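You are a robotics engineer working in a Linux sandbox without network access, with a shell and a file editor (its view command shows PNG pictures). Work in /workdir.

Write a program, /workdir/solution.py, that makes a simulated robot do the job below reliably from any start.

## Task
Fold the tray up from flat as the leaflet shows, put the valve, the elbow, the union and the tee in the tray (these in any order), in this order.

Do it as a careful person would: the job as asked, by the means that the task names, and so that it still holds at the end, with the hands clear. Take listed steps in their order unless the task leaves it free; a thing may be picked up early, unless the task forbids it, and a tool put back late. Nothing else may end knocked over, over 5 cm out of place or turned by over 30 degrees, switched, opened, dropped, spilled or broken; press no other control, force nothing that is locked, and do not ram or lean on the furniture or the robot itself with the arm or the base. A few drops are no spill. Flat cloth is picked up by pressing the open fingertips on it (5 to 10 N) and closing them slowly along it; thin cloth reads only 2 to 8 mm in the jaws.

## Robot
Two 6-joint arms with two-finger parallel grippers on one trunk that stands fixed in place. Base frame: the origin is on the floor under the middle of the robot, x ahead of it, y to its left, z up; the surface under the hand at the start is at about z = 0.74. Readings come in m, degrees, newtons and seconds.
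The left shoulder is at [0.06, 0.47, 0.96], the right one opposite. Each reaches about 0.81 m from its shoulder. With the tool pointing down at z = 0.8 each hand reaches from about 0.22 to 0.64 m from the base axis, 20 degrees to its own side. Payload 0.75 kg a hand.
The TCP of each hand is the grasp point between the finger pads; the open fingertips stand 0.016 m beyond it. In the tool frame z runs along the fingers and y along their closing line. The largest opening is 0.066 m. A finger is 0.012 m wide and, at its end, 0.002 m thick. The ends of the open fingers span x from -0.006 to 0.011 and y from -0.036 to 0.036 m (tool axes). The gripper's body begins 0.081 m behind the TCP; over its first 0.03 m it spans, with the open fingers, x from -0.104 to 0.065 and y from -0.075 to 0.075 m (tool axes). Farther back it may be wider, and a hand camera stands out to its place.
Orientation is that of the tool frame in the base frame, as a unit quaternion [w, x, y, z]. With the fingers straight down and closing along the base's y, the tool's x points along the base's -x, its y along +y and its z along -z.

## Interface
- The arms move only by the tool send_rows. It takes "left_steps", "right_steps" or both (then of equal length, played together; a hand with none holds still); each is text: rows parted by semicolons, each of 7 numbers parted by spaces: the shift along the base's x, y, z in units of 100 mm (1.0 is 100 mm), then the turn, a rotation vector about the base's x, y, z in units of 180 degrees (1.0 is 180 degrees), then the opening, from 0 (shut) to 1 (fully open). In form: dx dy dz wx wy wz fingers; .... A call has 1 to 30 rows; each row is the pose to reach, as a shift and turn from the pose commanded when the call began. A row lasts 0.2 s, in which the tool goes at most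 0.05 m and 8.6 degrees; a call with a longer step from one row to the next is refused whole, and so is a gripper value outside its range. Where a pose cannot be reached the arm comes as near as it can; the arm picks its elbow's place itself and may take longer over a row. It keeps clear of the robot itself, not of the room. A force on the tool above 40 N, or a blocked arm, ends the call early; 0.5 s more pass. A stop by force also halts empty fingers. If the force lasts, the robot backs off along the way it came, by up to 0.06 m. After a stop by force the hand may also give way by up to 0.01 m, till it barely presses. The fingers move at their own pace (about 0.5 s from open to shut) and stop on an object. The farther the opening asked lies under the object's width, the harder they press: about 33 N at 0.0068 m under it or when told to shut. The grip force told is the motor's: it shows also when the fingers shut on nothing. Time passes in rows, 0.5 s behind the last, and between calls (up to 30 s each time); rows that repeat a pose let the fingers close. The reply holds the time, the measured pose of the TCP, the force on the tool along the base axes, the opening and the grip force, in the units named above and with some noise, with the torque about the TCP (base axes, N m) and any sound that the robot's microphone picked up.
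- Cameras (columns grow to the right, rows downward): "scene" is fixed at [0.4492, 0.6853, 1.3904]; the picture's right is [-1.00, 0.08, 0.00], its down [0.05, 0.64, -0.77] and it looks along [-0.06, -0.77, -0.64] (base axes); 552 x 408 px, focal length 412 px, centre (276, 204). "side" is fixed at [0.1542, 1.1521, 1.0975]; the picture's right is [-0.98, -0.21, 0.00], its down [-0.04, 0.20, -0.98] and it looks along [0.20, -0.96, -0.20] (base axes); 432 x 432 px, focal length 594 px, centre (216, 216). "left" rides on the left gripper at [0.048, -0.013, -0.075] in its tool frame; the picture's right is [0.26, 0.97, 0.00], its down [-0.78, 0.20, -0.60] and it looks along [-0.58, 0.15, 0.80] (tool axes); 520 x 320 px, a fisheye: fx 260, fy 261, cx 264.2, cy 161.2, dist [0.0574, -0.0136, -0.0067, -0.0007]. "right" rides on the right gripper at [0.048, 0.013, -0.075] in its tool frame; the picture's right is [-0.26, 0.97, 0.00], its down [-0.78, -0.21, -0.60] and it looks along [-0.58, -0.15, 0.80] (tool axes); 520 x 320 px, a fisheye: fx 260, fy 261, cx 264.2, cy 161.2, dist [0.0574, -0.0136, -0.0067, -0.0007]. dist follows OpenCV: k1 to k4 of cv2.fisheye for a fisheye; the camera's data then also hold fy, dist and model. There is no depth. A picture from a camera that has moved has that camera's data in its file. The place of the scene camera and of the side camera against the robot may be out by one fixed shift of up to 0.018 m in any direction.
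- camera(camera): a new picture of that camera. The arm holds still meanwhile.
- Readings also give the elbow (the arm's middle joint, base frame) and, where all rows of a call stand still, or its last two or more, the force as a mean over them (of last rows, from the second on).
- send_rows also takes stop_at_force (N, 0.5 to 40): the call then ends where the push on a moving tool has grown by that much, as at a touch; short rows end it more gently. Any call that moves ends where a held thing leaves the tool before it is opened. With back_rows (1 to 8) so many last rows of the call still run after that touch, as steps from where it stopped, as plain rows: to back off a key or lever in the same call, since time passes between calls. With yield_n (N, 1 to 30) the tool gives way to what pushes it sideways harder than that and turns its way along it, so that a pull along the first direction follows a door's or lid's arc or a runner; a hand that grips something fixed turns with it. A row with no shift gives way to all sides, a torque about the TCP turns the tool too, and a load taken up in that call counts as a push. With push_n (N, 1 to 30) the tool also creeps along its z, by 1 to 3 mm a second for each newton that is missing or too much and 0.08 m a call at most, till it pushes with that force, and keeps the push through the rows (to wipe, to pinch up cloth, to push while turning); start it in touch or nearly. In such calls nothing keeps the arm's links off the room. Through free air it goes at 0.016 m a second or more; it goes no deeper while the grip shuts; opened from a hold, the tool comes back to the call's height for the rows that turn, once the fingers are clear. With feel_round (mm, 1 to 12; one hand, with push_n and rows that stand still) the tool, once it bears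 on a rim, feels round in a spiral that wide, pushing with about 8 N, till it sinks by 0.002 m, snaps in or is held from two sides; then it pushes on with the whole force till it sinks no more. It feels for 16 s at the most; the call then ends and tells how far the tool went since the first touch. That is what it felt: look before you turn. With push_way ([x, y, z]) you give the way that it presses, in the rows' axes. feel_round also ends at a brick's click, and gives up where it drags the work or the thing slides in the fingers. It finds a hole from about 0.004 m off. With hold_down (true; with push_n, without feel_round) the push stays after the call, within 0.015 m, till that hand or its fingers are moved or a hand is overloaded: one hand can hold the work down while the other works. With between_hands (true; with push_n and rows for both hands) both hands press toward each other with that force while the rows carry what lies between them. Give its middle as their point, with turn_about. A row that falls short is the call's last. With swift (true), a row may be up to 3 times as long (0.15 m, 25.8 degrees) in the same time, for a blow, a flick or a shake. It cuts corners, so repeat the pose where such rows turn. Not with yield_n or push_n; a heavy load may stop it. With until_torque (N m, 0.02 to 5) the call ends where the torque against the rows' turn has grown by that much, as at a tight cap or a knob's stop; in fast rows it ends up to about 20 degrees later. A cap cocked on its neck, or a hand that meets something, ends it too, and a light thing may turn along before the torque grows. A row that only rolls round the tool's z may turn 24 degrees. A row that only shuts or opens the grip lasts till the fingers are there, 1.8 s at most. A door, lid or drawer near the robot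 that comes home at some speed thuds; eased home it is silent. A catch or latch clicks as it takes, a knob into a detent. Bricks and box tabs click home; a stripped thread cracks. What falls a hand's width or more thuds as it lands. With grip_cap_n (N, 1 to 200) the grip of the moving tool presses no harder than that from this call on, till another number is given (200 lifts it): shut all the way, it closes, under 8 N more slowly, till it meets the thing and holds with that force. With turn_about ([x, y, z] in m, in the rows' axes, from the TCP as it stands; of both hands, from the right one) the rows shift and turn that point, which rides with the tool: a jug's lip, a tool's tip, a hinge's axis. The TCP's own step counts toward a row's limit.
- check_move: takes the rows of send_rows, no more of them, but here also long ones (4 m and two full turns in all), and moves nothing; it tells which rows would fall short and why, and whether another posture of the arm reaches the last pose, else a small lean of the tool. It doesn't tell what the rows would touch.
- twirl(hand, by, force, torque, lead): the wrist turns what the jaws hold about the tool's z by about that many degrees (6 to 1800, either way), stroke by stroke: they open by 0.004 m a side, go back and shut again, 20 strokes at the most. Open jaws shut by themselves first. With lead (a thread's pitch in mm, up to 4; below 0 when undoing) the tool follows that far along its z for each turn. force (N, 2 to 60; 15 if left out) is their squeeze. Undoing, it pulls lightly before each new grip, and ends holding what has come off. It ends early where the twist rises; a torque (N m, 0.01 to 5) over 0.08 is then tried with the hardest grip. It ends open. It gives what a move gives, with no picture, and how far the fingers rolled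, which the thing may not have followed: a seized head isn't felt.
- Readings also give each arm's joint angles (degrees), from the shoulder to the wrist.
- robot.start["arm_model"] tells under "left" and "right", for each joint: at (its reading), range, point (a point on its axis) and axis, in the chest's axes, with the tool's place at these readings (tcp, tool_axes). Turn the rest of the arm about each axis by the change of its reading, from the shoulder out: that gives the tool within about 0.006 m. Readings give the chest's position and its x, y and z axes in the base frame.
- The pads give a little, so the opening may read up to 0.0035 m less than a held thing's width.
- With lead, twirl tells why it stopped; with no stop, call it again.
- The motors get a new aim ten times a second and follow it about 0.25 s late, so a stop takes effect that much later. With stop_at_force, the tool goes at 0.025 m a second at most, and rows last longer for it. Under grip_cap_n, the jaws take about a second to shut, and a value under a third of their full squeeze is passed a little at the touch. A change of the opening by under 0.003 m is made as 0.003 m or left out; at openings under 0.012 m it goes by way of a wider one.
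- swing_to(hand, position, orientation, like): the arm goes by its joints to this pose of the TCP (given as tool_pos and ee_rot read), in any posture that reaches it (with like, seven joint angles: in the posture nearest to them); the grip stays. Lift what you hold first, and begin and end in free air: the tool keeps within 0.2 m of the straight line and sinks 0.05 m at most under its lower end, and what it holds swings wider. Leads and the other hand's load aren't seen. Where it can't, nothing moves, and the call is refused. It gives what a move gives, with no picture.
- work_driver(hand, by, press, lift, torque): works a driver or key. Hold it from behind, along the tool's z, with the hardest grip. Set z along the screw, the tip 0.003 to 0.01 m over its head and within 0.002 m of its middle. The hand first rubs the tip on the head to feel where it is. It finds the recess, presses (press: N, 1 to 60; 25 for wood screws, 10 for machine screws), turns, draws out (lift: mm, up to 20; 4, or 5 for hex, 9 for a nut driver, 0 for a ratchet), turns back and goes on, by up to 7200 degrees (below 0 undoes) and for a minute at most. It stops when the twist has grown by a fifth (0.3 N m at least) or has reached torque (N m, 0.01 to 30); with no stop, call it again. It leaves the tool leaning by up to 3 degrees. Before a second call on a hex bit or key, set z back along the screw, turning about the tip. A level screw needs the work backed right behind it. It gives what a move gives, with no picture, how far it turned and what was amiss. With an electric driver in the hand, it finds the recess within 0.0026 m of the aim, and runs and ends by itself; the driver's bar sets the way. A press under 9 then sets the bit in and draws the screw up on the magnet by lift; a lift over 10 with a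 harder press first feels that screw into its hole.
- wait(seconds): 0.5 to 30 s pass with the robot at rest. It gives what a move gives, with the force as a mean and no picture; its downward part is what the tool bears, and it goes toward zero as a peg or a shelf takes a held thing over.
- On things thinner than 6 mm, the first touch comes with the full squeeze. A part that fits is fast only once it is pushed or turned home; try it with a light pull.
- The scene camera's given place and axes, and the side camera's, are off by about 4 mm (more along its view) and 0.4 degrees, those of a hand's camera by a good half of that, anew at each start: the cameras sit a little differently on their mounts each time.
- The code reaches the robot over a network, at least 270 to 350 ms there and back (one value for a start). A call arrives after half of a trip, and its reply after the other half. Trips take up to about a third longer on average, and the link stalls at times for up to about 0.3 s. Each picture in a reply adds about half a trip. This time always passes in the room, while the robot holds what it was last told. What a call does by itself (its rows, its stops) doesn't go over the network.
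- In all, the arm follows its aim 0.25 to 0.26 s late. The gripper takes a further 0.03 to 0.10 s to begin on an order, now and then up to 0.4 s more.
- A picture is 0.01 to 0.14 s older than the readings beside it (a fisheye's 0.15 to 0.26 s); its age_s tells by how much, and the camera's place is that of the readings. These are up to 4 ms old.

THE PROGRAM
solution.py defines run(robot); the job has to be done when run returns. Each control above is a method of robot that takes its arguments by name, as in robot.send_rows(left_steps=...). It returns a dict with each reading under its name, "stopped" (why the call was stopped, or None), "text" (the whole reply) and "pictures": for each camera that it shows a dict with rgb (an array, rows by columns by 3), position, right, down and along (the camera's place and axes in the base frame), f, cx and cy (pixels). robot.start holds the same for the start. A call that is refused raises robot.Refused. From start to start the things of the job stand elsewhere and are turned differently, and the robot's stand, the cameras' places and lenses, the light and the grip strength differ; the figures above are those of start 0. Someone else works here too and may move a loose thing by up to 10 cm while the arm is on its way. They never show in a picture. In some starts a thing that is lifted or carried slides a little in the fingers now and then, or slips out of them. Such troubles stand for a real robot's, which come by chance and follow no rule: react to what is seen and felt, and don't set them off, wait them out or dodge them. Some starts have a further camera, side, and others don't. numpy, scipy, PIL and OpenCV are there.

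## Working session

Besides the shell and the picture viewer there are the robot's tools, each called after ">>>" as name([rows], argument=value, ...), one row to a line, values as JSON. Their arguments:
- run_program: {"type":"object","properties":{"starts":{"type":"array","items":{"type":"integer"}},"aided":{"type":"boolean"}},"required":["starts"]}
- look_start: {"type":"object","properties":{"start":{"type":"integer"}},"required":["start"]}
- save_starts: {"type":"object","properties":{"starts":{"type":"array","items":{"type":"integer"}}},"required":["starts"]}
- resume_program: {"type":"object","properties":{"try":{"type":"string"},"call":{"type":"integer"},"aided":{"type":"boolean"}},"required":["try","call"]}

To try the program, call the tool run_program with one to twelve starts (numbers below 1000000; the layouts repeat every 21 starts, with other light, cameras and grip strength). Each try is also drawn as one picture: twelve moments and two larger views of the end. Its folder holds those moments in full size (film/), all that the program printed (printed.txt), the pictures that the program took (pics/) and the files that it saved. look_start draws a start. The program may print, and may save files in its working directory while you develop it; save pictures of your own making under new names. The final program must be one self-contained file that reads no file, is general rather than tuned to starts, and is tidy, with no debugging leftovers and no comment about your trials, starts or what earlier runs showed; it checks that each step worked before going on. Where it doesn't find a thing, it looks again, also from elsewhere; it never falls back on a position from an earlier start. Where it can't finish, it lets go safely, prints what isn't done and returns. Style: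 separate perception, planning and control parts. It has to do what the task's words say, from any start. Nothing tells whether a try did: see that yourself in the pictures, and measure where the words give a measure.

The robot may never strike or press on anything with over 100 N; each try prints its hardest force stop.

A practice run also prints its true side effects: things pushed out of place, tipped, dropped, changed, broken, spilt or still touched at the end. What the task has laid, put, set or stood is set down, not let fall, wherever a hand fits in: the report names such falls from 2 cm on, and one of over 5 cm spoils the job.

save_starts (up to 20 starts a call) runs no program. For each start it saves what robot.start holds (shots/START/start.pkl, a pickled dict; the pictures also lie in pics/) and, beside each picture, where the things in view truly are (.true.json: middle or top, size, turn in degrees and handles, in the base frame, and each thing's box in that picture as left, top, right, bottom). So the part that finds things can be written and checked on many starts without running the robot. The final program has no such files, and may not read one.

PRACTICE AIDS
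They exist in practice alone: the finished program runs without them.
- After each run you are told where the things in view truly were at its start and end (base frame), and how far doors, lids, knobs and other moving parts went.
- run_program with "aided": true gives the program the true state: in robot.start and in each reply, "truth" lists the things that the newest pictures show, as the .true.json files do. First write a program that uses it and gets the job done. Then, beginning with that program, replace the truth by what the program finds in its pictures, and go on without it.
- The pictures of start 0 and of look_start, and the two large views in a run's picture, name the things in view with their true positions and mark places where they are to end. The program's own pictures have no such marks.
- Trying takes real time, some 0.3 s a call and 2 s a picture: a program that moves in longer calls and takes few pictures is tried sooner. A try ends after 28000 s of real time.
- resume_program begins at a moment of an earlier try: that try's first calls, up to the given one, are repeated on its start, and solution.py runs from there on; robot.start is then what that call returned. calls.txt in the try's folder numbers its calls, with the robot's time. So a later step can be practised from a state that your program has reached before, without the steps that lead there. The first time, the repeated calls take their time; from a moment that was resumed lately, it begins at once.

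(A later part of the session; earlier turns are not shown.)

>>> run_program(starts=[62,53,42,50,46], aided=true)

```text
start 62: the program ran to its end; ended at 1083 s after 463 calls; force stops 0; side effects: none; picture: runs/056_start62/film.png
truly, at the start (base frame, m): tray middle [0.417, -0.125, 0.741], turned -118.0 degrees; valve middle [0.681, 0.194, 0.763], turned 83.0 degrees; tray inside top [0.42, -0.127, 0.743], turned -118.0 degrees; elbow middle [0.367, -0.497, 0.752], turned -118.0 degrees; union middle [0.302, 0.216, 0.761], turned 16.0 degrees; tee middle [0.447, -0.361, 0.752], turned -20.0 degrees; tray left front ear middle [0.393, 0.042, 0.741], turned to 0.0 degrees (shut 90.0, open 0.0); tray right back ear middle [0.441, -0.293, 0.741], turned to 0.0 degrees (shut 90.0, open 0.0); tray right wall top middle [0.337, -0.275, 0.741], turned to 0.0 degrees (shut 90.0, open 0.0); tray right outer wall middle [0.353, -0.247, 0.741], turned to 0.0 degrees (shut 90.0, open 0.0); tray right inner wall middle [0.323, -0.304, 0.741], turned to 0.0 degrees (shut 90.0, open 0.0); tray front wall middle [0.328, -0.078, 0.741], turned to 0.0 degrees (shut 90.0, open 0.0); tray left outer wall middle [0.481, -0.004, 0.741], turned to 0.0 degrees (shut 90.0, open 0.0); tray left wall top middle [0.496, 0.025, 0.741], turned to 0.0 degrees (shut 90.0, open 0.0); tray left inner wall middle [0.511, 0.053, 0.741], turned to 0.0 degrees (shut 90.0, open 0.0); tray back wall middle [0.506, -0.172, 0.741], turned to 0.0 degrees (shut 90.0, open 0.0)
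truly, at the end (base frame, m): tray middle [0.43, -0.004, 0.741], turned -75.0 degrees; valve middle [0.69, 0.192, 0.763], turned 84.0 degrees; tray inside top [0.434, -0.003, 0.743], turned -75.0 degrees; elbow middle [0.482, -0.034, 0.755], turned -77.0 degrees; union middle [0.453, 0.048, 0.764], turned 17.0 degrees; tee middle [0.418, -0.052, 0.755], turned 15.0 degrees; tray right wall top middle [0.458, -0.106, 0.8], turned to 89.5 degrees (shut 90.0, open 0.0); tray left wall top middle [0.403, 0.098, 0.8], turned to 90.1 degrees (shut 90.0, open 0.0); tray right outer wall middle [0.459, -0.109, 0.771], turned to 89.5 degrees (shut 90.0, open 0.0); tray left outer wall middle [0.402, 0.101, 0.771], turned to 89.5 degrees (shut 90.0, open 0.0); tray right inner wall middle [0.457, -0.102, 0.771], turned to 89.8 degrees (shut 90.0, open 0.0); tray left inner wall middle [0.404, 0.094, 0.771], turned to 89.2 degrees (shut 90.0, open 0.0); tray right back ear middle [0.496, -0.095, 0.77], turned to 89.6 degrees (shut 90.0, open 0.0); tray left back ear middle [0.441, 0.108, 0.77], turned to 89.6 degrees (shut 90.0, open 0.0); tray left front ear middle [0.365, 0.087, 0.77], turned to 89.6 degrees (shut 90.0, open 0.0); tray right front ear middle [0.419, -0.116, 0.77], turned to 89.6 degrees (shut 90.0, open 0.0)
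truly, parts that move: tray left front ear turns from 90 (shut) to 0 (open) degrees: 0 at the start, -75.5 to 112 on the way, 89.6 at the end; tray right back ear turns from 90 (shut) to 0 (open) degrees: 0 at the start, -73.4 to 140.4 on the way, 89.6 at the end; tray right wall top turns from 90 (shut) to 0 (open) degrees: 0 at the start, 0 to 99.9 on the way, 89.5 at the end; tray right outer wall turns from 90 (shut) to 0 (open) degrees: 0 at the start, 0 to 90.4 on the way, 89.5 at the end; tray right inner wall turns from 90 (shut) to 0 (open) degrees: 0 at the start, -4.3 to 109.3 on the way, 89.8 at the end; tray front wall turns from 90 (shut) to 0 (open) degrees: 0 at the start, 0 to 160.2 on the way, 89.3 at the end; tray left outer wall turns from 90 (shut) to 0 (open) degrees: 0 at the start, 0 to 90.9 on the way, 89.5 at the end; tray left wall top turns from 90 (shut) to 0 (open) degrees: 0 at the start, 0 to 98.2 on the way, 90.1 at the end

start 53: the program ran to its end; ended at 977 s after 384 calls; force stops 0; side effects: none; picture: runs/056_start53/film.png
truly, at the start (base frame, m): tray middle [0.471, -0.043, 0.741], turned -107.0 degrees; valve middle [0.491, 0.27, 0.763], turned -81.0 degrees; tray inside top [0.475, -0.044, 0.743], turned -107.0 degrees; elbow middle [0.584, -0.354, 0.752], turned 129.0 degrees; union middle [0.373, 0.227, 0.761], turned -87.0 degrees; tee middle [0.623, -0.509, 0.752], turned -25.0 degrees; tray right inner wall middle [0.412, -0.236, 0.741], turned to 0.0 degrees (shut 90.0, open 0.0); tray right wall top middle [0.421, -0.205, 0.741], turned to 0.0 degrees (shut 90.0, open 0.0); tray right front ear middle [0.336, -0.145, 0.741], turned to 0.0 degrees (shut 90.0, open 0.0); tray right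 outer wall middle [0.431, -0.174, 0.741], turned to 0.0 degrees (shut 90.0, open 0.0); tray left front ear middle [0.416, 0.117, 0.741], turned to 0.0 degrees (shut 90.0, open 0.0); tray front wall middle [0.375, -0.013, 0.741], turned to 0.0 degrees (shut 90.0, open 0.0); tray right back ear middle [0.526, -0.203, 0.741], turned to 0.0 degrees (shut 90.0, open 0.0); tray left outer wall middle [0.511, 0.089, 0.741], turned to 0.0 degrees (shut 90.0, open 0.0); tray left wall top middle [0.521, 0.12, 0.741], turned to 0.0 degrees (shut 90.0, open 0.0); tray left inner wall middle [0.53, 0.15, 0.741], turned to 0.0 degrees (shut 90.0, open 0.0)
truly, at the end (base frame, m): tray middle [0.443, 0.008, 0.741], turned -80.0 degrees; valve middle [0.472, 0.059, 0.766], turned 10.0 degrees; tray inside top [0.447, 0.009, 0.743], turned -80.0 degrees; elbow middle [0.415, -0.039, 0.755], turned 98.0 degrees; union middle [0.399, 0.044, 0.764], turned -79.0 degrees; tee middle [0.478, -0.032, 0.755], turned 10.0 degrees; tray right wall top middle [0.462, -0.095, 0.8], turned to 80.2 degrees (shut 90.0, open 0.0); tray left wall top middle [0.424, 0.112, 0.8], turned to 80.1 degrees (shut 90.0, open 0.0); tray right outer wall middle [0.462, -0.098, 0.771], turned to 89.6 degrees (shut 90.0, open 0.0); tray left outer wall middle [0.424, 0.115, 0.771], turned to 89.6 degrees (shut 90.0, open 0.0); tray right inner wall middle [0.461, -0.092, 0.772], turned to 98.9 degrees (shut 90.0, open 0.0); tray left inner wall middle [0.425, 0.108, 0.772], turned to 99.1 degrees (shut 90.0, open 0.0); tray right back ear middle [0.501, -0.088, 0.77], turned to 89.6 degrees (shut 90.0, open 0.0); tray right front ear middle [0.423, -0.102, 0.77], turned to 89.6 degrees (shut 90.0, open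 0.0); tray left back ear middle [0.464, 0.119, 0.77], turned to 89.6 degrees (shut 90.0, open 0.0); tray left front ear middle [0.385, 0.105, 0.77], turned to 89.6 degrees (shut 90.0, open 0.0)
truly, parts that move: tray right inner wall turns from 90 (shut) to 0 (open) degrees: 0 at the start, -6 to 108.8 on the way, 98.9 at the end; tray right wall top turns from 90 (shut) to 0 (open) degrees: 0 at the start, 0 to 98.8 on the way, 80.2 at the end; tray right front ear turns from 90 (shut) to 0 (open) degrees: 0 at the start, -74.1 to 138 on the way, 89.6 at the end; tray right outer wall turns from 90 (shut) to 0 (open) degrees: 0 at the start, 0 to 90.4 on the way, 89.6 at the end; tray left front ear turns from 90 (shut) to 0 (open) degrees: 0 at the start, -74.1 to 136.3 on the way, 89.6 at the end; tray front wall turns from 90 (shut) to 0 (open) degrees: 0 at the start, 0 to 159.7 on the way, 89.3 at the end; tray right back ear turns from 90 (shut) to 0 (open) degrees: 0 at the start, -72.4 to 131 on the way, 89.6 at the end; tray left outer wall turns from 90 (shut) to 0 (open) degrees: 0 at the start, 0 to 90.4 on the way, 89.6 at the end

start 42: the program ran to its end; ended at 950 s after 386 calls; force stops 0; side effects: none; picture: runs/056_start42/film.png
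truly, at the start (base frame, m): tray middle [0.347, -0.01, 0.741], turned 78.0 degrees; valve middle [0.398, 0.339, 0.763], turned 95.0 degrees; tray inside top [0.344, -0.009, 0.743], turned 78.0 degrees; elbow middle [0.296, -0.331, 0.752], turned -92.0 degrees; union middle [0.54, 0.269, 0.761], turned 174.0 degrees; tee middle [0.375, -0.342, 0.752], turned 66.0 degrees; tray right back ear middle [0.278, 0.144, 0.741], turned to 0.0 degrees (shut 90.0, open 0.0); tray right wall top middle [0.382, 0.156, 0.741], turned to 0.0 degrees (shut 90.0, open 0.0); tray right outer wall middle [0.375, 0.125, 0.741], turned to 0.0 degrees (shut 90.0, open 0.0); tray right inner wall middle [0.388, 0.188, 0.741], turned to 0.0 degrees (shut 90.0, open 0.0); tray left back ear middle [0.223, -0.124, 0.741], turned to 0.0 degrees (shut 90.0, open 0.0); tray back wall middle [0.249, 0.01, 0.741], turned to -0.0 degrees (shut 90.0, open 0.0); tray left outer wall middle [0.32, -0.145, 0.741], turned to 0.0 degrees (shut 90.0, open 0.0); tray right front ear middle [0.472, 0.104, 0.741], turned to 0.0 degrees (shut 90.0, open 0.0); tray left wall top middle [0.313, -0.176, 0.741], turned to 0.0 degrees (shut 90.0, open 0.0); tray left inner wall middle [0.307, -0.208, 0.741], turned to 0.0 degrees (shut 90.0, open 0.0)
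truly, at the end (base frame, m): tray middle [0.414, 0.021, 0.741], turned 106.0 degrees; valve middle [0.434, 0.074, 0.766], turned -162.0 degrees; tray inside top [0.41, 0.02, 0.743], turned 106.0 degrees; elbow middle [0.457, -0.009, 0.755], turned -79.0 degrees; union middle [0.362, 0.051, 0.764], turned -163.0 degrees; tee middle [0.396, -0.027, 0.755], turned 15.0 degrees; tray left wall top middle [0.444, -0.08, 0.799], turned to 90.8 degrees (shut 90.0, open 0.0); tray right wall top middle [0.384, 0.122, 0.8], turned to 90.1 degrees (shut 90.0, open 0.0); tray left outer wall middle [0.445, -0.083, 0.771], turned to 89.5 degrees (shut 90.0, open 0.0); tray right outer wall middle [0.383, 0.125, 0.771], turned to 89.5 degrees (shut 90.0, open 0.0); tray left inner wall middle [0.443, -0.076, 0.771], turned to 88.5 degrees (shut 90.0, open 0.0); tray right inner wall middle [0.385, 0.118, 0.771], turned to 89.2 degrees (shut 90.0, open 0.0); tray left back ear middle [0.406, -0.091, 0.77], turned to 89.6 degrees (shut 90.0, open 0.0); tray left front ear middle [0.482, -0.068, 0.77], turned to 89.6 degrees (shut 90.0, open 0.0); tray right back ear middle [0.346, 0.111, 0.77], turned to 89.6 degrees (shut 90.0, open 0.0); tray right front ear middle [0.422, 0.133, 0.77], turned to 89.6 degrees (shut 90.0, open 0.0)
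truly, parts that move: tray right back ear turns from 90 (shut) to 0 (open) degrees: 0 at the start, -72.8 to 143.8 on the way, 89.6 at the end; tray right wall top turns from 90 (shut) to 0 (open) degrees: 0 at the start, 0 to 99.1 on the way, 90.1 at the end; tray right outer wall turns from 90 (shut) to 0 (open) degrees: 0 at the start, 0 to 90.4 on the way, 89.5 at the end; tray right inner wall turns from 90 (shut) to 0 (open) degrees: 0 at the start, -6.8 to 109.5 on the way, 89.2 at the end; tray left back ear turns from 90 (shut) to 0 (open) degrees: 0 at the start, -72.8 to 138.4 on the way, 89.6 at the end; tray back wall turns from 90 (shut) to 0 (open) degrees: -0 at the start, -0.1 to 159.2 on the way, 89.4 at the end; tray left outer wall turns from 90 (shut) to 0 (open) degrees: 0 at the start, 0 to 90.4 on the way, 89.5 at the end; tray right front ear turns from 90 (shut) to 0 (open) degrees: 0 at the start, -72.3 to 132.2 on the way, 89.6 at the end

start 50: the program ran to its end; ended at 1508 s after 535 calls; force stops 1, the hardest at 40 N; side effects: none; picture: runs/056_start50/film.png
truly, at the start (base frame, m): tray middle [0.496, -0.022, 0.741], turned 92.0 degrees; valve middle [0.562, 0.345, 0.763], turned -73.0 degrees; tray inside top [0.492, -0.022, 0.743], turned 92.0 degrees; elbow middle [0.33, -0.148, 0.752], turned -138.0 degrees; union middle [0.618, 0.25, 0.761], turned -134.0 degrees; tee middle [0.479, -0.312, 0.752], turned 106.0 degrees; tray right back ear middle [0.392, 0.112, 0.741], turned to 0.0 degrees (shut 90.0, open 0.0); tray left back ear middle [0.401, -0.162, 0.741], turned to 0.0 degrees (shut 90.0, open 0.0); tray right inner wall middle [0.489, 0.18, 0.741], turned to 0.0 degrees (shut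 90.0, open 0.0); tray right wall top middle [0.49, 0.148, 0.741], turned to 0.0 degrees (shut 90.0, open 0.0); tray right outer wall middle [0.491, 0.116, 0.741], turned to 0.0 degrees (shut 90.0, open 0.0); tray back wall middle [0.395, -0.025, 0.741], turned to 0.0 degrees (shut 90.0, open 0.0); tray left outer wall middle [0.5, -0.159, 0.741], turned to 0.0 degrees (shut 90.0, open 0.0); tray left wall top middle [0.501, -0.192, 0.741], turned to 0.0 degrees (shut 90.0, open 0.0); tray left inner wall middle [0.502, -0.223, 0.741], turned to 0.0 degrees (shut 90.0, open 0.0); tray right front ear middle [0.59, 0.119, 0.741], turned to 0.0 degrees (shut 90.0, open 0.0)
truly, at the end (base frame, m): tray middle [0.463, -0.018, 0.741], turned 99.0 degrees; valve middle [0.562, 0.345, 0.763], turned -73.0 degrees; tray inside top [0.459, -0.018, 0.743], turned 99.0 degrees; elbow middle [0.329, -0.35, 0.752], turned -133.0 degrees; union middle [0.618, 0.25, 0.761], turned -134.0 degrees; tee middle [0.475, -0.387, 0.752], turned 106.0 degrees; tray right wall top middle [0.442, 0.117, 0.795], turned to 52.7 degrees (shut 90.0, open 0.0); tray right inner wall middle [0.445, 0.101, 0.773], turned to 126.6 degrees (shut 90.0, open 0.0); tray right outer wall middle [0.444, 0.104, 0.767], turned to 59.1 degrees (shut 90.0, open 0.0); tray left back ear middle [0.428, -0.134, 0.779], turned to 82.0 degrees (shut 90.0, open 0.0); tray left front ear middle [0.524, -0.121, 0.774], turned to 79.4 degrees (shut 90.0, open 0.0); tray left inner wall middle [0.493, -0.217, 0.742], turned to -0.0 degrees (shut 90.0, open 0.0); tray right back ear middle [0.397, 0.073, 0.779], turned to 99.5 degrees (shut 90.0, open 0.0); tray left wall top middle [0.489, -0.186, 0.742], turned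 to 0.0 degrees (shut 90.0, open 0.0); tray right front ear middle [0.492, 0.086, 0.774], turned to 101.4 degrees (shut 90.0, open 0.0); tray left outer wall middle [0.484, -0.154, 0.742], turned to 0.5 degrees (shut 90.0, open 0.0)
truly, parts that move: tray right back ear turns from 90 (shut) to 0 (open) degrees: 0 at the start, -78.5 to 161.6 on the way, 99.5 at the end; tray left back ear turns from 90 (shut) to 0 (open) degrees: 0 at the start, -78.5 to 139 on the way, 82 at the end; tray right inner wall turns from 90 (shut) to 0 (open) degrees: 0 at the start, -2.1 to 154.5 on the way, 126.6 at the end; tray right wall top turns from 90 (shut) to 0 (open) degrees: 0 at the start, -0.3 to 91.9 on the way, 52.7 at the end; tray right outer wall turns from 90 (shut) to 0 (open) degrees: 0 at the start, -0.6 to 105.9 on the way, 59.1 at the end; tray back wall turns from 90 (shut) to 0 (open) degrees: 0 at the start, 0 to 161 on the way, 68.9 at the end; tray left outer wall turns from 90 (shut) to 0 (open) degrees: 0 at the start, 0 to 4 on the way, 0.5 at the end; tray left wall top turns from 90 (shut) to 0 (open) degrees: 0 at the start, 0 to 0.1 on the way, 0 at the end

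start 46: the program ran to its end; ended at 374 s after 170 calls; force stops 2, the hardest at 40 N; side effects: none; picture: runs/056_start46/film.png
truly, at the start (base frame, m): tray middle [0.412, 0.15, 0.741], turned -104.0 degrees; valve middle [0.475, 0.457, 0.763], turned -64.0 degrees; tray inside top [0.416, 0.149, 0.743], turned -104.0 degrees; elbow middle [0.362, -0.356, 0.752], turned 163.0 degrees; union middle [0.289, 0.365, 0.761], turned -18.0 degrees; tee middle [0.469, -0.212, 0.752], turned 156.0 degrees; tray right inner wall middle [0.362, -0.045, 0.741], turned to 0.0 degrees (shut 90.0, open 0.0); tray right wall top middle [0.37, -0.015, 0.741], turned to 0.0 degrees (shut 90.0, open 0.0); tray right front ear middle [0.282, 0.042, 0.741], turned to 0.0 degrees (shut 90.0, open 0.0); tray front wall middle [0.315, 0.175, 0.741], turned to 0.0 degrees (shut 90.0, open 0.0); tray right outer wall middle [0.378, 0.017, 0.741], turned to 0.0 degrees (shut 90.0, open 0.0); tray left front ear middle [0.35, 0.308, 0.741], turned to 0.0 degrees (shut 90.0, open 0.0); tray left outer wall middle [0.447, 0.283, 0.741], turned to 0.0 degrees (shut 90.0, open 0.0); tray left wall top middle [0.455, 0.315, 0.741], turned to 0.0 degrees (shut 90.0, open 0.0); tray left inner wall middle [0.463, 0.345, 0.741], turned to 0.0 degrees (shut 90.0, open 0.0); tray right back ear middle [0.474, -0.007, 0.741], turned to 0.0 degrees (shut 90.0, open 0.0)
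truly, at the end (base frame, m): tray middle [0.472, 0.04, 0.742], turned -60.0 degrees; valve middle [0.475, 0.457, 0.763], turned -64.0 degrees; tray inside top [0.475, 0.042, 0.743], turned -60.0 degrees; elbow middle [0.362, -0.356, 0.752], turned 163.0 degrees; union middle [0.292, 0.446, 0.761], turned -16.0 degrees; tee middle [0.473, -0.394, 0.752], turned 156.0 degrees; tray left back ear middle [0.485, 0.198, 0.77], turned to -39.9 degrees (shut 90.0, open 0.0); tray left inner wall middle [0.371, 0.215, 0.742], turned to -0.0 degrees (shut 90.0, open 0.0); tray left wall top middle [0.387, 0.187, 0.742], turned to 0.0 degrees (shut 90.0, open 0.0); tray left front ear middle [0.332, 0.116, 0.769], turned to -17.4 degrees (shut 90.0, open 0.0); tray left outer wall middle [0.403, 0.159, 0.742], turned to -0.0 degrees (shut 90.0, open 0.0); tray right front ear middle [0.468, -0.119, 0.769], turned to -17.5 degrees (shut 90.0, open 0.0); tray back wall middle [0.532, 0.075, 0.771], turned to 93.0 degrees (shut 90.0, open 0.0); tray right inner wall middle [0.573, -0.135, 0.742], turned to -0.0 degrees (shut 90.0, open 0.0); tray front wall middle [0.408, 0.003, 0.771], turned to 86.1 degrees (shut 90.0, open 0.0); tray right wall top middle [0.557, -0.107, 0.742], turned to 0.1 degrees (shut 90.0, open 0.0)
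truly, parts that move: tray right inner wall turns from 90 (shut) to 0 (open) degrees: 0 at the start, 0 to 0 on the way, -0 at the end; tray right wall top turns from 90 (shut) to 0 (open) degrees: 0 at the start, 0 to 0.1 on the way, 0.1 at the end; tray right front ear turns from 90 (shut) to 0 (open) degrees: 0 at the start, -41.3 to 0.1 on the way, -17.5 at the end; tray front wall turns from 90 (shut) to 0 (open) degrees: 0 at the start, 0 to 150.3 on the way, 86.1 at the end; tray right outer wall turns from 90 (shut) to 0 (open) degrees: 0 at the start, 0 to 4.3 on the way, 0.1 at the end; tray left front ear turns from 90 (shut) to 0 (open) degrees: 0 at the start, -41.3 to 0 on the way, -17.4 at the end; tray left outer wall turns from 90 (shut) to 0 (open) degrees: 0 at the start, 0 to 3.6 on the way, -0 at the end; tray left wall top turns from 90 (shut) to 0 (open) degrees: 0 at the start, 0 to 0.1 on the way, 0 at the end
```

```bash
cd /workdir; python3 sum.py 056_start46 | cut -c1-130 | tail -n +9;  python3 sum.py 056_start50 | cut -c1-130 | tail -n +8;  python3 sum.py 056_start62 | cut -c1-130 | sed -n '/roll_flap(-1/,$p' | cut -c1-100 | head -50
```

```text
[80] crease_wall(1,)   (418 -1 16.0) W 19 1 E 0 0 0 0 L 0 0 0 R 0 0 -0 
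[92] crease_wall(-1,)   (419 0 16.0) W 24 19 E 0 0 0 0 L 0 0 0 R 0 0 -0 
[113] raise_wall(1,159)   (417 0 17.0) W 94 19 E -40 0 -40 0 L 0 0 0 R 0 0 -0 
   !! 118 stopped in row 12 (left hand): the force on the tool passed its limit at 40 N 
Setback: a move ended early (stopped in row 12 (left hand): the force on the tool passed its limit at 40 N 
[125] raise_wall(-1,159) NOFIT  (449 19 24.0) W 93 80 E -40 -6 -40 -6 L 0 0 0 R 0 0 -0 EST x=416 y=6 yaw=16 W+=15 W-=110 E++=15 E+
[129]    (449 19 24.3) W 93 80 E -40 -6 -40 -6 L 0 0 0 R 0 0 -0 EST W+=-1 E++=10 E+-=85 E-+=-2 E--=85
[129]    (449 19 24.3) W 93 80 E -40 -6 -40 -6 L 0 0 0 R 0 0 -0 EST E--=85
[132]    (449 19 24.0) W 93 80 E -40 -6 -40 -6 L 0 0 0 R 0 0 -0 
   !! 137 stopped in row 13 (left hand): the force on the tool passed its limit at 40 N 
Setback: a move ended early (stopped in row 13 (left hand): the force on the tool passed its limit at 40 N 
[144] raise_wall(-1,163) NOFIT  (472 40 30.0) W 93 86 E -40 -17 -26 -18 L 0 0 0 R 0 0 -0 EST x=449 y=23 yaw=24 W+=5 W-=105 E++=-5 
[148]    (472 40 29.9) W 93 86 E -40 -17 -26 -18 L 0 0 0 R 0 0 -0 EST W+=5 E++=-3 E+-=85 E--=85
[148]    (472 40 29.9) W 93 86 E -40 -17 -26 -18 L 0 0 0 R 0 0 -0 EST E--=85
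[152]    (472 40 29.9) W 93 86 E -40 -17 -26 -18 L 0 0 0 R 0 0 -0 EST E--=85
[152]    (472 40 29.9) W 93 86 E -40 -17 -26 -18 L 0 0 0 R 0 0 -0 EST E--=85
Setback: the right hand cannot reach the tray.
[161] raise_wall(-1,167)   (472 40 29.9) W 93 86 E -40 -17 -26 -18 L 0 0 0 R 0 0 -0 EST E--=85
[161]    (472 40 29.9) W 93 86 E -40 -17 -26 -18 L 0 0 0 R 0 0 -0 EST E--=85
Setback: the right hand cannot reach the tray.
[170] raise_wall(-1,171)   (472 40 29.9) W 93 86 E -40 -17 -26 -18 L 0 0 0 R 0 0 -0 EST E--=85
[170]    (472 40 29.9) W 93 86 E -40 -17 -26 -18 L 0 0 0 R 0 0 -0 EST E--=85
GIVEUP a long wall would not stay up

[70]    (429 2 13.0) W 0 0 E 0 0 0 0 L 0 0 0 R 0 0 -0 
[83] crease_wall(1,)   (435 1 14.0) W 19 1 E 0 0 0 0 L 1 0 0 R 1 0 -0 
[96] crease_wall(-1,)   (436 1 14.0) W 25 21 E 0 0 0 0 L 0 0 0 R 0 0 -0 EST W+=20
[116] raise_wall(1,159)   (433 0 15.0) W 94 21 E -40 0 -40 0 L 0 0 0 R 0 0 -0 
   !! 121 stopped in row 12 (left hand): the force on the tool passed its limit at 40 N 
Setback: a move ended early (stopped in row 12 (left hand): the force on the tool passed its limit at 40 N 
[128] raise_wall(-1,159) NOFIT  (468 18 23.0) W 94 80 E -40 -8 -40 -8 L 0 0 0 R 0 0 -0 EST x=433 y=-1 yaw=15 W+=20 W-=110 E++=5 E+
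[132]  NOFIT  (468 18 23.0) W 94 80 E -40 -8 -40 -8 L 0 0 0 R 0 0 -0 EST x=435 y=0 yaw=15 W+=20 W-=110 E++=5 E+-=85 E-+=5 E--=85
[132]  NOFIT  (468 18 23.0) W 94 80 E -40 -8 -40 -8 L 0 0 0 R 0 0 -0 EST x=435 y=0 yaw=15 W+=30 W-=110 E++=5 E+-=85 E-+=5 E--=85
[136]  NOFIT  (468 18 23.0) W 94 80 E -40 -8 -40 -8 L 0 0 0 R 0 0 -0 EST x=450 y=0 yaw=20 W+=30 W-=110 E++=5 E+-=85 E-+=5 E--=85
[136]  NOFIT  (468 18 23.0) W 94 80 E -40 -8 -40 -8 L 0 0 0 R 0 0 -0 EST x=450 y=0 yaw=20 W+=50 W-=105 E++=85 E+-=85 E-+=-5 E--=85
[140]  NOFIT  (468 18 23.0) W 94 80 E -40 -8 -40 -8 L 0 0 0 R 0 0 -0 EST x=450 y=0 yaw=20 W+=50 W-=105 E++=85 E+-=85 E-+=-5 E--=85
[140]  NOFIT  (468 18 23.0) W 94 80 E -40 -8 -40 -8 L 0 0 0 R 0 0 -0 EST x=450 y=0 yaw=20 W+=50 W-=105 E++=-5 E+-=85 E-+=-5 E--=85
[144]    (468 18 23.0) W 94 80 E -40 -8 -40 -8 L 0 0 0 R 0 0 -0 EST x=447 y=-7 W+=45 W-=109 E++=-10 E+-=85 E-+=-6 E--=85
[144]    (468 18 23.0) W 94 80 E -40 -8 -40 -8 L 0 0 0 R 0 0 -0 EST x=443 y=-10 W+=39 W-=114 E++=85 E+-=85 E-+=-5 E--=85
[147]  NOFIT  (468 18 23.0) W 94 80 E -40 -8 -40 -8 L 0 0 0 R 0 0 -0 EST x=443 y=-10 W+=0 W-=110 E++=-5 E+-=85 E-+=-15 E--=85
[151]  NOFIT  (468 18 23.0) W 94 80 E -40 -8 -40 -8 L 0 0 0 R 0 0 -0 EST x=450 y=0 yaw=18 W+=0 W-=110 E++=-5 E+-=85 E-+=-15 E--=85
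[151]    (468 18 23.0) W 94 80 E -40 -8 -40 -8 L 0 0 0 R 0 0 -0 EST W+=73 E++=7 E-+=1 E--=85
[154]    (468 18 23.0) W 94 80 E -40 -8 -40 -8 L 0 0 0 R 0 0 -0 
[177] raise_wall(-1,163)   (470 20 24.0) W 93 96 E -40 -45 -40 -45 L 1 0 0 R 0 0 -0 
[186] fold_ear(1,1)   (434 4 20.0) W 93 95 E -40 -45 -40 -45 L 0 0 0 R 0 0 -0 
[194]    (428 3 20.0) W 93 95 E -40 -45 -40 -45 L 0 0 0 R 0 0 -0 
[201]    (425 3 19.0) W 93 95 E -40 -45 -40 -45 L 0 0 0 R 0 0 -0 
[214]    (428 3 21.0) W 85 95 E 76 -45 -40 -45 L 0 0 0 R 0 0 -0 
[224] fold_ear(1,-1)   (447 -17 8.0) W 85 92 E 76 5 -40 -45 L 0 1 0 R 0 0 -0 EST E+-=85
[235] fold_ear(-1,1)   (448 -17 8.0) W 86 92 E 76 5 80 -45 L 0 1 0 R 0 0 -0 EST E+-=85
[246] fold_ear(-1,-1)   (449 -18 8.0) W 86 85 E 76 5 80 83 L 0 1 0 R 0 0 -0 EST E+-=85
[258] crease_flap(1,)   (451 -18 8.0) W 86 85 E 76 5 80 82 L 0 0 0 R 0 0 -0 EST E+-=86
[270] crease_flap(1,)   (451 -20 8.0) W 86 85 E 76 5 80 82 L 0 11 10 R 0 0 -0 EST E+-=86
[282] raise_flap(1,) NOFIT  (458 -24 6.0) W 81 53 E 78 57 80 82 L 45 13 16 R 1 0 -0 EST x=449 W+=87 W-=85 E+-=86
[286]  NOFIT  (458 -24 6.0) W 81 53 E 78 57 80 82 L 45 13 16 R 1 0 -0 EST x=450 W+=87 W-=85 E+-=86
[286]  NOFIT  (458 -24 6.0) W 81 53 E 78 57 80 82 L 45 13 16 R 1 0 -0 EST x=450 W+=87 W-=85 E+-=86
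[290]    (458 -24 6.0) W 81 53 E 78 57 80 82 L 45 13 16 R 1 0 -0 EST W+=87 W-=85 E+-=86
[290]    (458 -24 6.0) W 81 53 E 78 57 80 82 L 45 13 16 R 1 0 -0 EST W+=87 W-=85 E+-=86
[293]    (458 -24 6.0) W 81 53 E 78 57 80 82 L 45 13 16 R 1 0 -0 EST W-=85 E+-=86
[316] roll_flap(1,)   (458 -24 6.0) W 75 64 E 102 101 80 82 L 59 54 126 R 0 0 -0 EST W+=80 W-=85
[339] roll_flap(1,)   (457 -25 7.0) W 79 64 E 97 96 80 82 L 59 53 127 R 0 0 -0 EST W-=84
[360] roll_flap(1,)   (457 -23 7.0) W 80 65 E 101 98 80 82 L 59 53 126 R 0 0 -0 EST W-=73
[381] roll_flap(1,)   (459 -22 7.0) W 79 66 E 99 98 80 82 L 59 53 126 R 1 0 -0 
[402] roll_flap(1,)   (460 -21 7.0) W 79 66 E 98 96 80 82 L 59 53 127 R 1 0 -0 
[425] roll_flap(1,)   (460 -20 8.0) W 80 67 E 99 97 80 82 L 59 53 127 R 0 0 -0 
[446] roll_flap(1,)   (461 -19 8.0) W 80 67 E 99 98 80 82 L 59 53 127 R 0 0 -0 
[467] roll_flap(1,)   (462 -18 8.0) W 80 67 E 96 95 80 82 L 59 53 127 R 1 0 -0 
[491] roll_flap(1,)   (461 -20 8.0) W 80 68 E 97 96 79 82 L 59 52 127 R 1 0 -0 
[512] roll_flap(1,)   (461 -20 9.0) W 80 68 E 99 97 79 82 L 59 53 127 R 1 0 -0 
[535] roll_flap(1,)   (463 -18 9.0) W 81 69 E 101 100 79 82 L 59 53 127 R 0 0 -0 
GIVEUP an end wall would not latch

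[276] roll_flap(-1,)   (430 -3 15.0) W 88 88 E 90 90 90 90 L 90 90 89 R 90 79 100 
   !! 280 heard: click, click
[285] press_flap(-1,)   (430 -4 15.0) W 89 88 E 90 90 90 90 L 90 90 89 R 90 90 90 
[288] FIND valve 0.87 7/-2;
Setback: the left hand cannot reach [0.47 0.37 0.8 ].
[318]    (430 -4 15.0) W 89 89 E 90 90 90 90 L 90 90 89 R 90 90 90 
[322] FIND valve 0.71 6/-3;
[327] FIND valve 0.87 8/0;
Setback: the valve is out of reach.
[334]    (430 -4 15.0) W 89 89 E 90 90 90 90 L 90 90 89 R 90 90 90 
Setback: the valve is out of reach.
[342]    (430 -4 15.0) W 89 89 E 90 90 90 90 L 90 90 89 R 90 90 90 
Setback: the valve is out of reach.
[350]    (430 -4 15.0) W 89 89 E 90 90 90 90 L 90 90 89 R 90 90 90 
Setback: the valve is out of reach.
[358]    (430 -4 15.0) W 89 89 E 90 90 90 90 L 90 90 89 R 90 90 90 
Passing over: the valve could not be put into the tray.
[361] FIND union 0.75 3/0;
[379]    (430 -4 15.0) W 89 89 E 90 90 90 90 L 90 90 89 R 90 90 90 
[379] FIND union 0.86 6/0;
[382] FIND elbow 0.91 6/1;
[401]    (430 -4 15.0) W 89 89 E 90 90 90 90 L 90 90 89 R 90 90 90 
[401] FIND union 0.90 3/0; elbow 0.70 4/-4;
[404] FIND tee 0.92 5/0;
[423]    (430 -4 15.0) W 89 89 E 90 90 90 90 L 90 90 89 R 90 90 90 
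[423] FIND union 0.86 6/0; elbow 0.66 4/-1; tee 0.64 6/-3;
Setback: the valve is out of reach.
[431]    (430 -4 15.0) W 89 89 E 90 90 90 90 L 90 90 89 R 90 90 90 
Setback: the valve is out of reach.
[439]    (430 -4 15.0) W 89 89 E 90 90 90 90 L 90 90 89 R 90 90 90 
Setback: the valve is out of reach.
[447]    (430 -4 15.0) W 89 89 E 90 90 90 90 L 90 90 89 R 90 90 90 
Setback: the valve is out of reach.
[455]    (430 -4 15.0) W 89 89 E 90 90 90 90 L 90 90 89 R 90 90 90 
Setback: the valve is out of reach.
[463]    (430 -4 15.0) W 89 89 E 90 90 90 90 L 90 90 89 R 90 90 90 
Passing over: the valve could not be put into the tray.
UNDONE 1
```

```bash
cd /workdir; for s in 46 50 53 42 62; do grep -A9 "perform raise_wall (-1, 159)" runs/056_start$s/log.txt | tail -8 | grep -v "^Setback" | sed 's/ L [-0-9? ]* R [-0-9? ]*//' | cut -c1-130; echo; done; cat clear.py | head -40
```

```text
[115] l e=[ 2  0 -2]/0.5 d6 F=[ 1 -1 18] (417 0 16.8) W 94 19 E -40 -0 -40? 0lo=0
[116] l e=[ 2  1 -1]/0.5 d4 F=[ 4  2 30] (417 0 16.8) W 94 19 E -40 -0 -40? 0lo=0
[117] r e=[ 0  0 -1]/0.5 d4 F=[ 0 -6 -2] (418 1 16.8) W 94 76 E -40 -0 -40? 0ro=66
   !! 118 stopped in row 12 (left hand): the force on the tool passed its limit at 40 N (the readings are from after the stop); th
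[118] r e=[  2 -10   6]/1.8 d4 F=[-1  0  5] (419 3 18.1) W 93 143 E -40 -20 -40 -20ro=66
[121] r e=[0 0 1]/0.3 d4 (420 3 18.1) W 93 141 E -40 -12 -40 -12ro=66
[122] l e=[ 1  0 -1]/0.4 d4 r e=[1 0 0]/0.5 d4 (449 19 24.3) W 93 80 E -40 -6 -40 -6lo=0 ro=66

[118] l e=[ 1  0 -3]/0.3 d6 F=[ 0  0 15] (433 0 15.2) W 94 21 E -40 0 -40? -0lo=0
[119] l e=[ 1  0 -1]/0.2 d4 F=[ 1  2 27] (433 0 15.2) W 94 21 E -40 0 -40? -0lo=0
[120] r e=[-4  5  0]/0.5 d1 F=[-4 -9 -1] (433 0 15.2) W 94 78 E -40 0 -40 -0ro=66
   !! 121 stopped in row 12 (left hand): the force on the tool passed its limit at 40 N (the readings are from after the stop); th
[121] r e=[ 0 -6  7]/1.7 d1 F=[1 2 4] (435 2 16.3) W 94 144 E -40 -23 -40 -23ro=66
[124] r e=[0 1 1]/0.3 d1 (437 4 16.3) W 94 141 E -40 -14 -40 -14ro=66
[125] l e=[-1  2 -1]/0.4 d4 r e=[0 2 0]/0.4 d1 (468 18 23.0) W 94 80 E -40 -8 -40 -8lo=0 ro=66

[113] l e=[ 0  0 -4]/0.3 d3 F=[ 0  2 14] (437 6 11.0) W 93 19 E -37 0 -37? 0lo=0
[114] l e=[ 0  0 -1]/0.4 d-0 F=[ 1  2 26] (437 6 11.0) W 93 19 E -37 0 -37? 0lo=0
[115] r e=[-2  2 -2]/0.2 d2 F=[-3 -6 -2] (438 7 11.0) W 93 70 E -37 0 -37? 0ro=66
[116] r e=[-3 -4  4]/1.3 d2 F=[-11 -16  26] (438 7 11.0) W 93 146 E -37 -23 -37 -23ro=66
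[117] r e=[-3 -1 -2]/0.9 d2 F=[ 0 -4 17] (438 7 11.0) W 93 157 E -37 -63 -37 -63ro=66
[119] r e=[-3  0 -3]/0.9 d2 F=[ 1 -3  8] (438 7 11.5) W 93 159 E -37 -73 -37 -73ro=66
[121] r e=[-3 -1 -3]/0.8 d2 F=[-2 -4  6] (438 7 11.5) W 93 158 E -37 -70 -37 -70ro=66
[123] r e=[-3 -1 -2]/0.7 d2 F=[-2 -5  6] (438 7 11.5) W 93 158 E -37 -70 -37 -70ro=66

[123] l e=[-2  0  0]/0.4 d6 r e=[1 0 0]/0.2 d2 (412 6 16.8) W 93 19 E -39 -0 -39? 0lo=0 ro=66
[124] l e=[ 0 -2 -3]/0.4 d6 F=[-3  1 14] (412 6 16.8) W 93 19 E -39 -0 -39? 0lo=0
[125] l e=[ 0 -1 -1]/0.5 d4 F=[-2  0 25] (412 6 16.8) W 93 19 E -39 -0 -39? 0lo=0
[126] r e=[-4  3 -1]/0.6 d2 F=[-2 -6 -4] (412 6 16.8) W 93 72 E -39 -0 -39? 0ro=66
[127] r e=[-4 -4  5]/1.2 d2 F=[-11 -19  24] (412 6 16.8) W 93 146 E -39 -23 -39 -23ro=66
[128] r e=[-4  0 -2]/1.4 d2 F=[ 2 -3 15] (412 7 16.8) W 93 158 E -39 -65 -39 -65ro=66
[130] r e=[-4  0 -3]/1.4 d2 F=[ 0 -2  8] (412 6 16.8) W 93 159 E -39 -73 -39 -73ro=66
[132] r e=[-4  0 -2]/0.9 d2 F=[-2 -5  6] (412 7 16.8) W 93 158 E -39 -71 -39 -71ro=66

[115] l e=[-1 -1 -3]/0.3 d7 F=[-1  2 14] (407 1 16.3) W 93 19 E -39 -0 -39? 0lo=0
[116] l e=[ 0 -1 -1]/0.2 d5 F=[-2  2 24] (407 1 16.3) W 93 19 E -39 -0 -39? 0lo=0
[117] r e=[-1  1 -1]/0.3 d2 F=[-1 -9 -3] (408 1 16.8) W 93 79 E -39 -0 -39 0ro=66
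[118] r e=[ 1 -6  4]/1.5 d2 F=[-10 -20  25] (410 3 17.5) W 93 149 E -39 -30 -39 -30ro=66
[119] r e=[ 0 -2 -3]/1.4 d2 F=[ 1 -5 15] (410 3 17.5) W 93 160 E -39 -72 -39 -72ro=66
[121] r e=[ 0 -2 -2]/1.3 d2 F=[ 0 -5 10] (410 3 17.5) W 93 160 E -39 -75 -39 -75ro=66
[123] r e=[ 1 -3 -2]/1.0 d2 F=[ 2 -4  8] (410 3 17.5) W 93 159 E -39 -74 -39 -74ro=66
[125] r e=[ 1 -3 -1]/0.7 d2 F=[ 0 -7  6] (410 3 17.5) W 93 158 E -39 -72 -39 -72ro=66

import numpy as np,itertools
from scipy.spatial import cKDTree
import main as M
def box(x,y,z,s=0.005):
    g=[np.linspace(a,b,max(2,int((b-a)/s)+1)) for a,b in(x,y,z)]
    P=np.stack(np.meshgrid(*g),-1).reshape(-1,3)
    on=np.zeros(len(P),bool)
    for k in range(3):on|=(P[:,k]==g[k][0])|(P[:,k]==g[k][-1])
    return P[on]
def parts(grip):
    o=grip*0.033;F=[]
    for d in np.arange(0,0.091,0.005):
        k=min(d,0.065)
        for sgn in(1,-1):
            F.append(box((-0.006-0.34*k,0.006+0.43*k),sorted((sgn*o,sgn*(o+0.002+0.4*k))),(0.016-d,0.016-d+1e-4)))
    return dict(finger=np.vstack(F),bar=box((-0.022,0.046),(-0.075,0.075),(-0.105,-0.074)),dummy=np.vstack([box((-0.104,-0.06),(-0.024,0.024),(-0.111,-0.081)),box((-0.12,-0.02),(-0.024,0.024),(-0.15,-0.105))]),
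       body=box((-0.035,0.035),(-0.04,0.04),(-0.22,-0.105)),cam=box((0.035,0.065),(-0.03,0.03),(-0.105,-0.07)))
def world(w): return {k:w.place+p@w.rot.T for k,p in parts(w.grip).items()}
def clearance(fold):
    H={k:cKDTree(p) for k,p in world(fold.hold).items()};best=(9,)
    ways=[fold.ready]+[w for s in fold.strokes for w in s.path]+list(fold.leave)
    for i,w in enumerate(ways):
        for k,p in world(w).items():
            for hk,t in H.items():
                d=t.query(p)[0].min()
                if d<best[0]:best=(d,i,len(ways),'worker '+k,'holder '+hk)
    return best
if __name__=='__main__':
    def T(**a):
        t=M.Tray(0.42,0,15)
        for k in t.angle:t.angle[k]=a.get(k[0],0)
        return t
    for ease in(0,1):
      for name,t,whiches in(('crease_wall',T(),[(1,),(-1,)]),('raise_wall',T(wall=20),[(1,160),(-1,160)]),('fold_ear',T(wall=90,ear=-39),[(1,1),(1,-1)]),('crease_flap',T(wall=85,ear=85),[(1,)]),('raise_flap',T(wall=85,top=20),[(1,)]),('roll_flap',T(wall=85,outer=50),[(1,),(-1,)]),('press_flap',T(),[(1,)])):
        for w in whiches:
            c=clearance(getattr(M,name)(t,*w,ease));print(name,w,ease,round(c[0]*1e3),c[1:])
```

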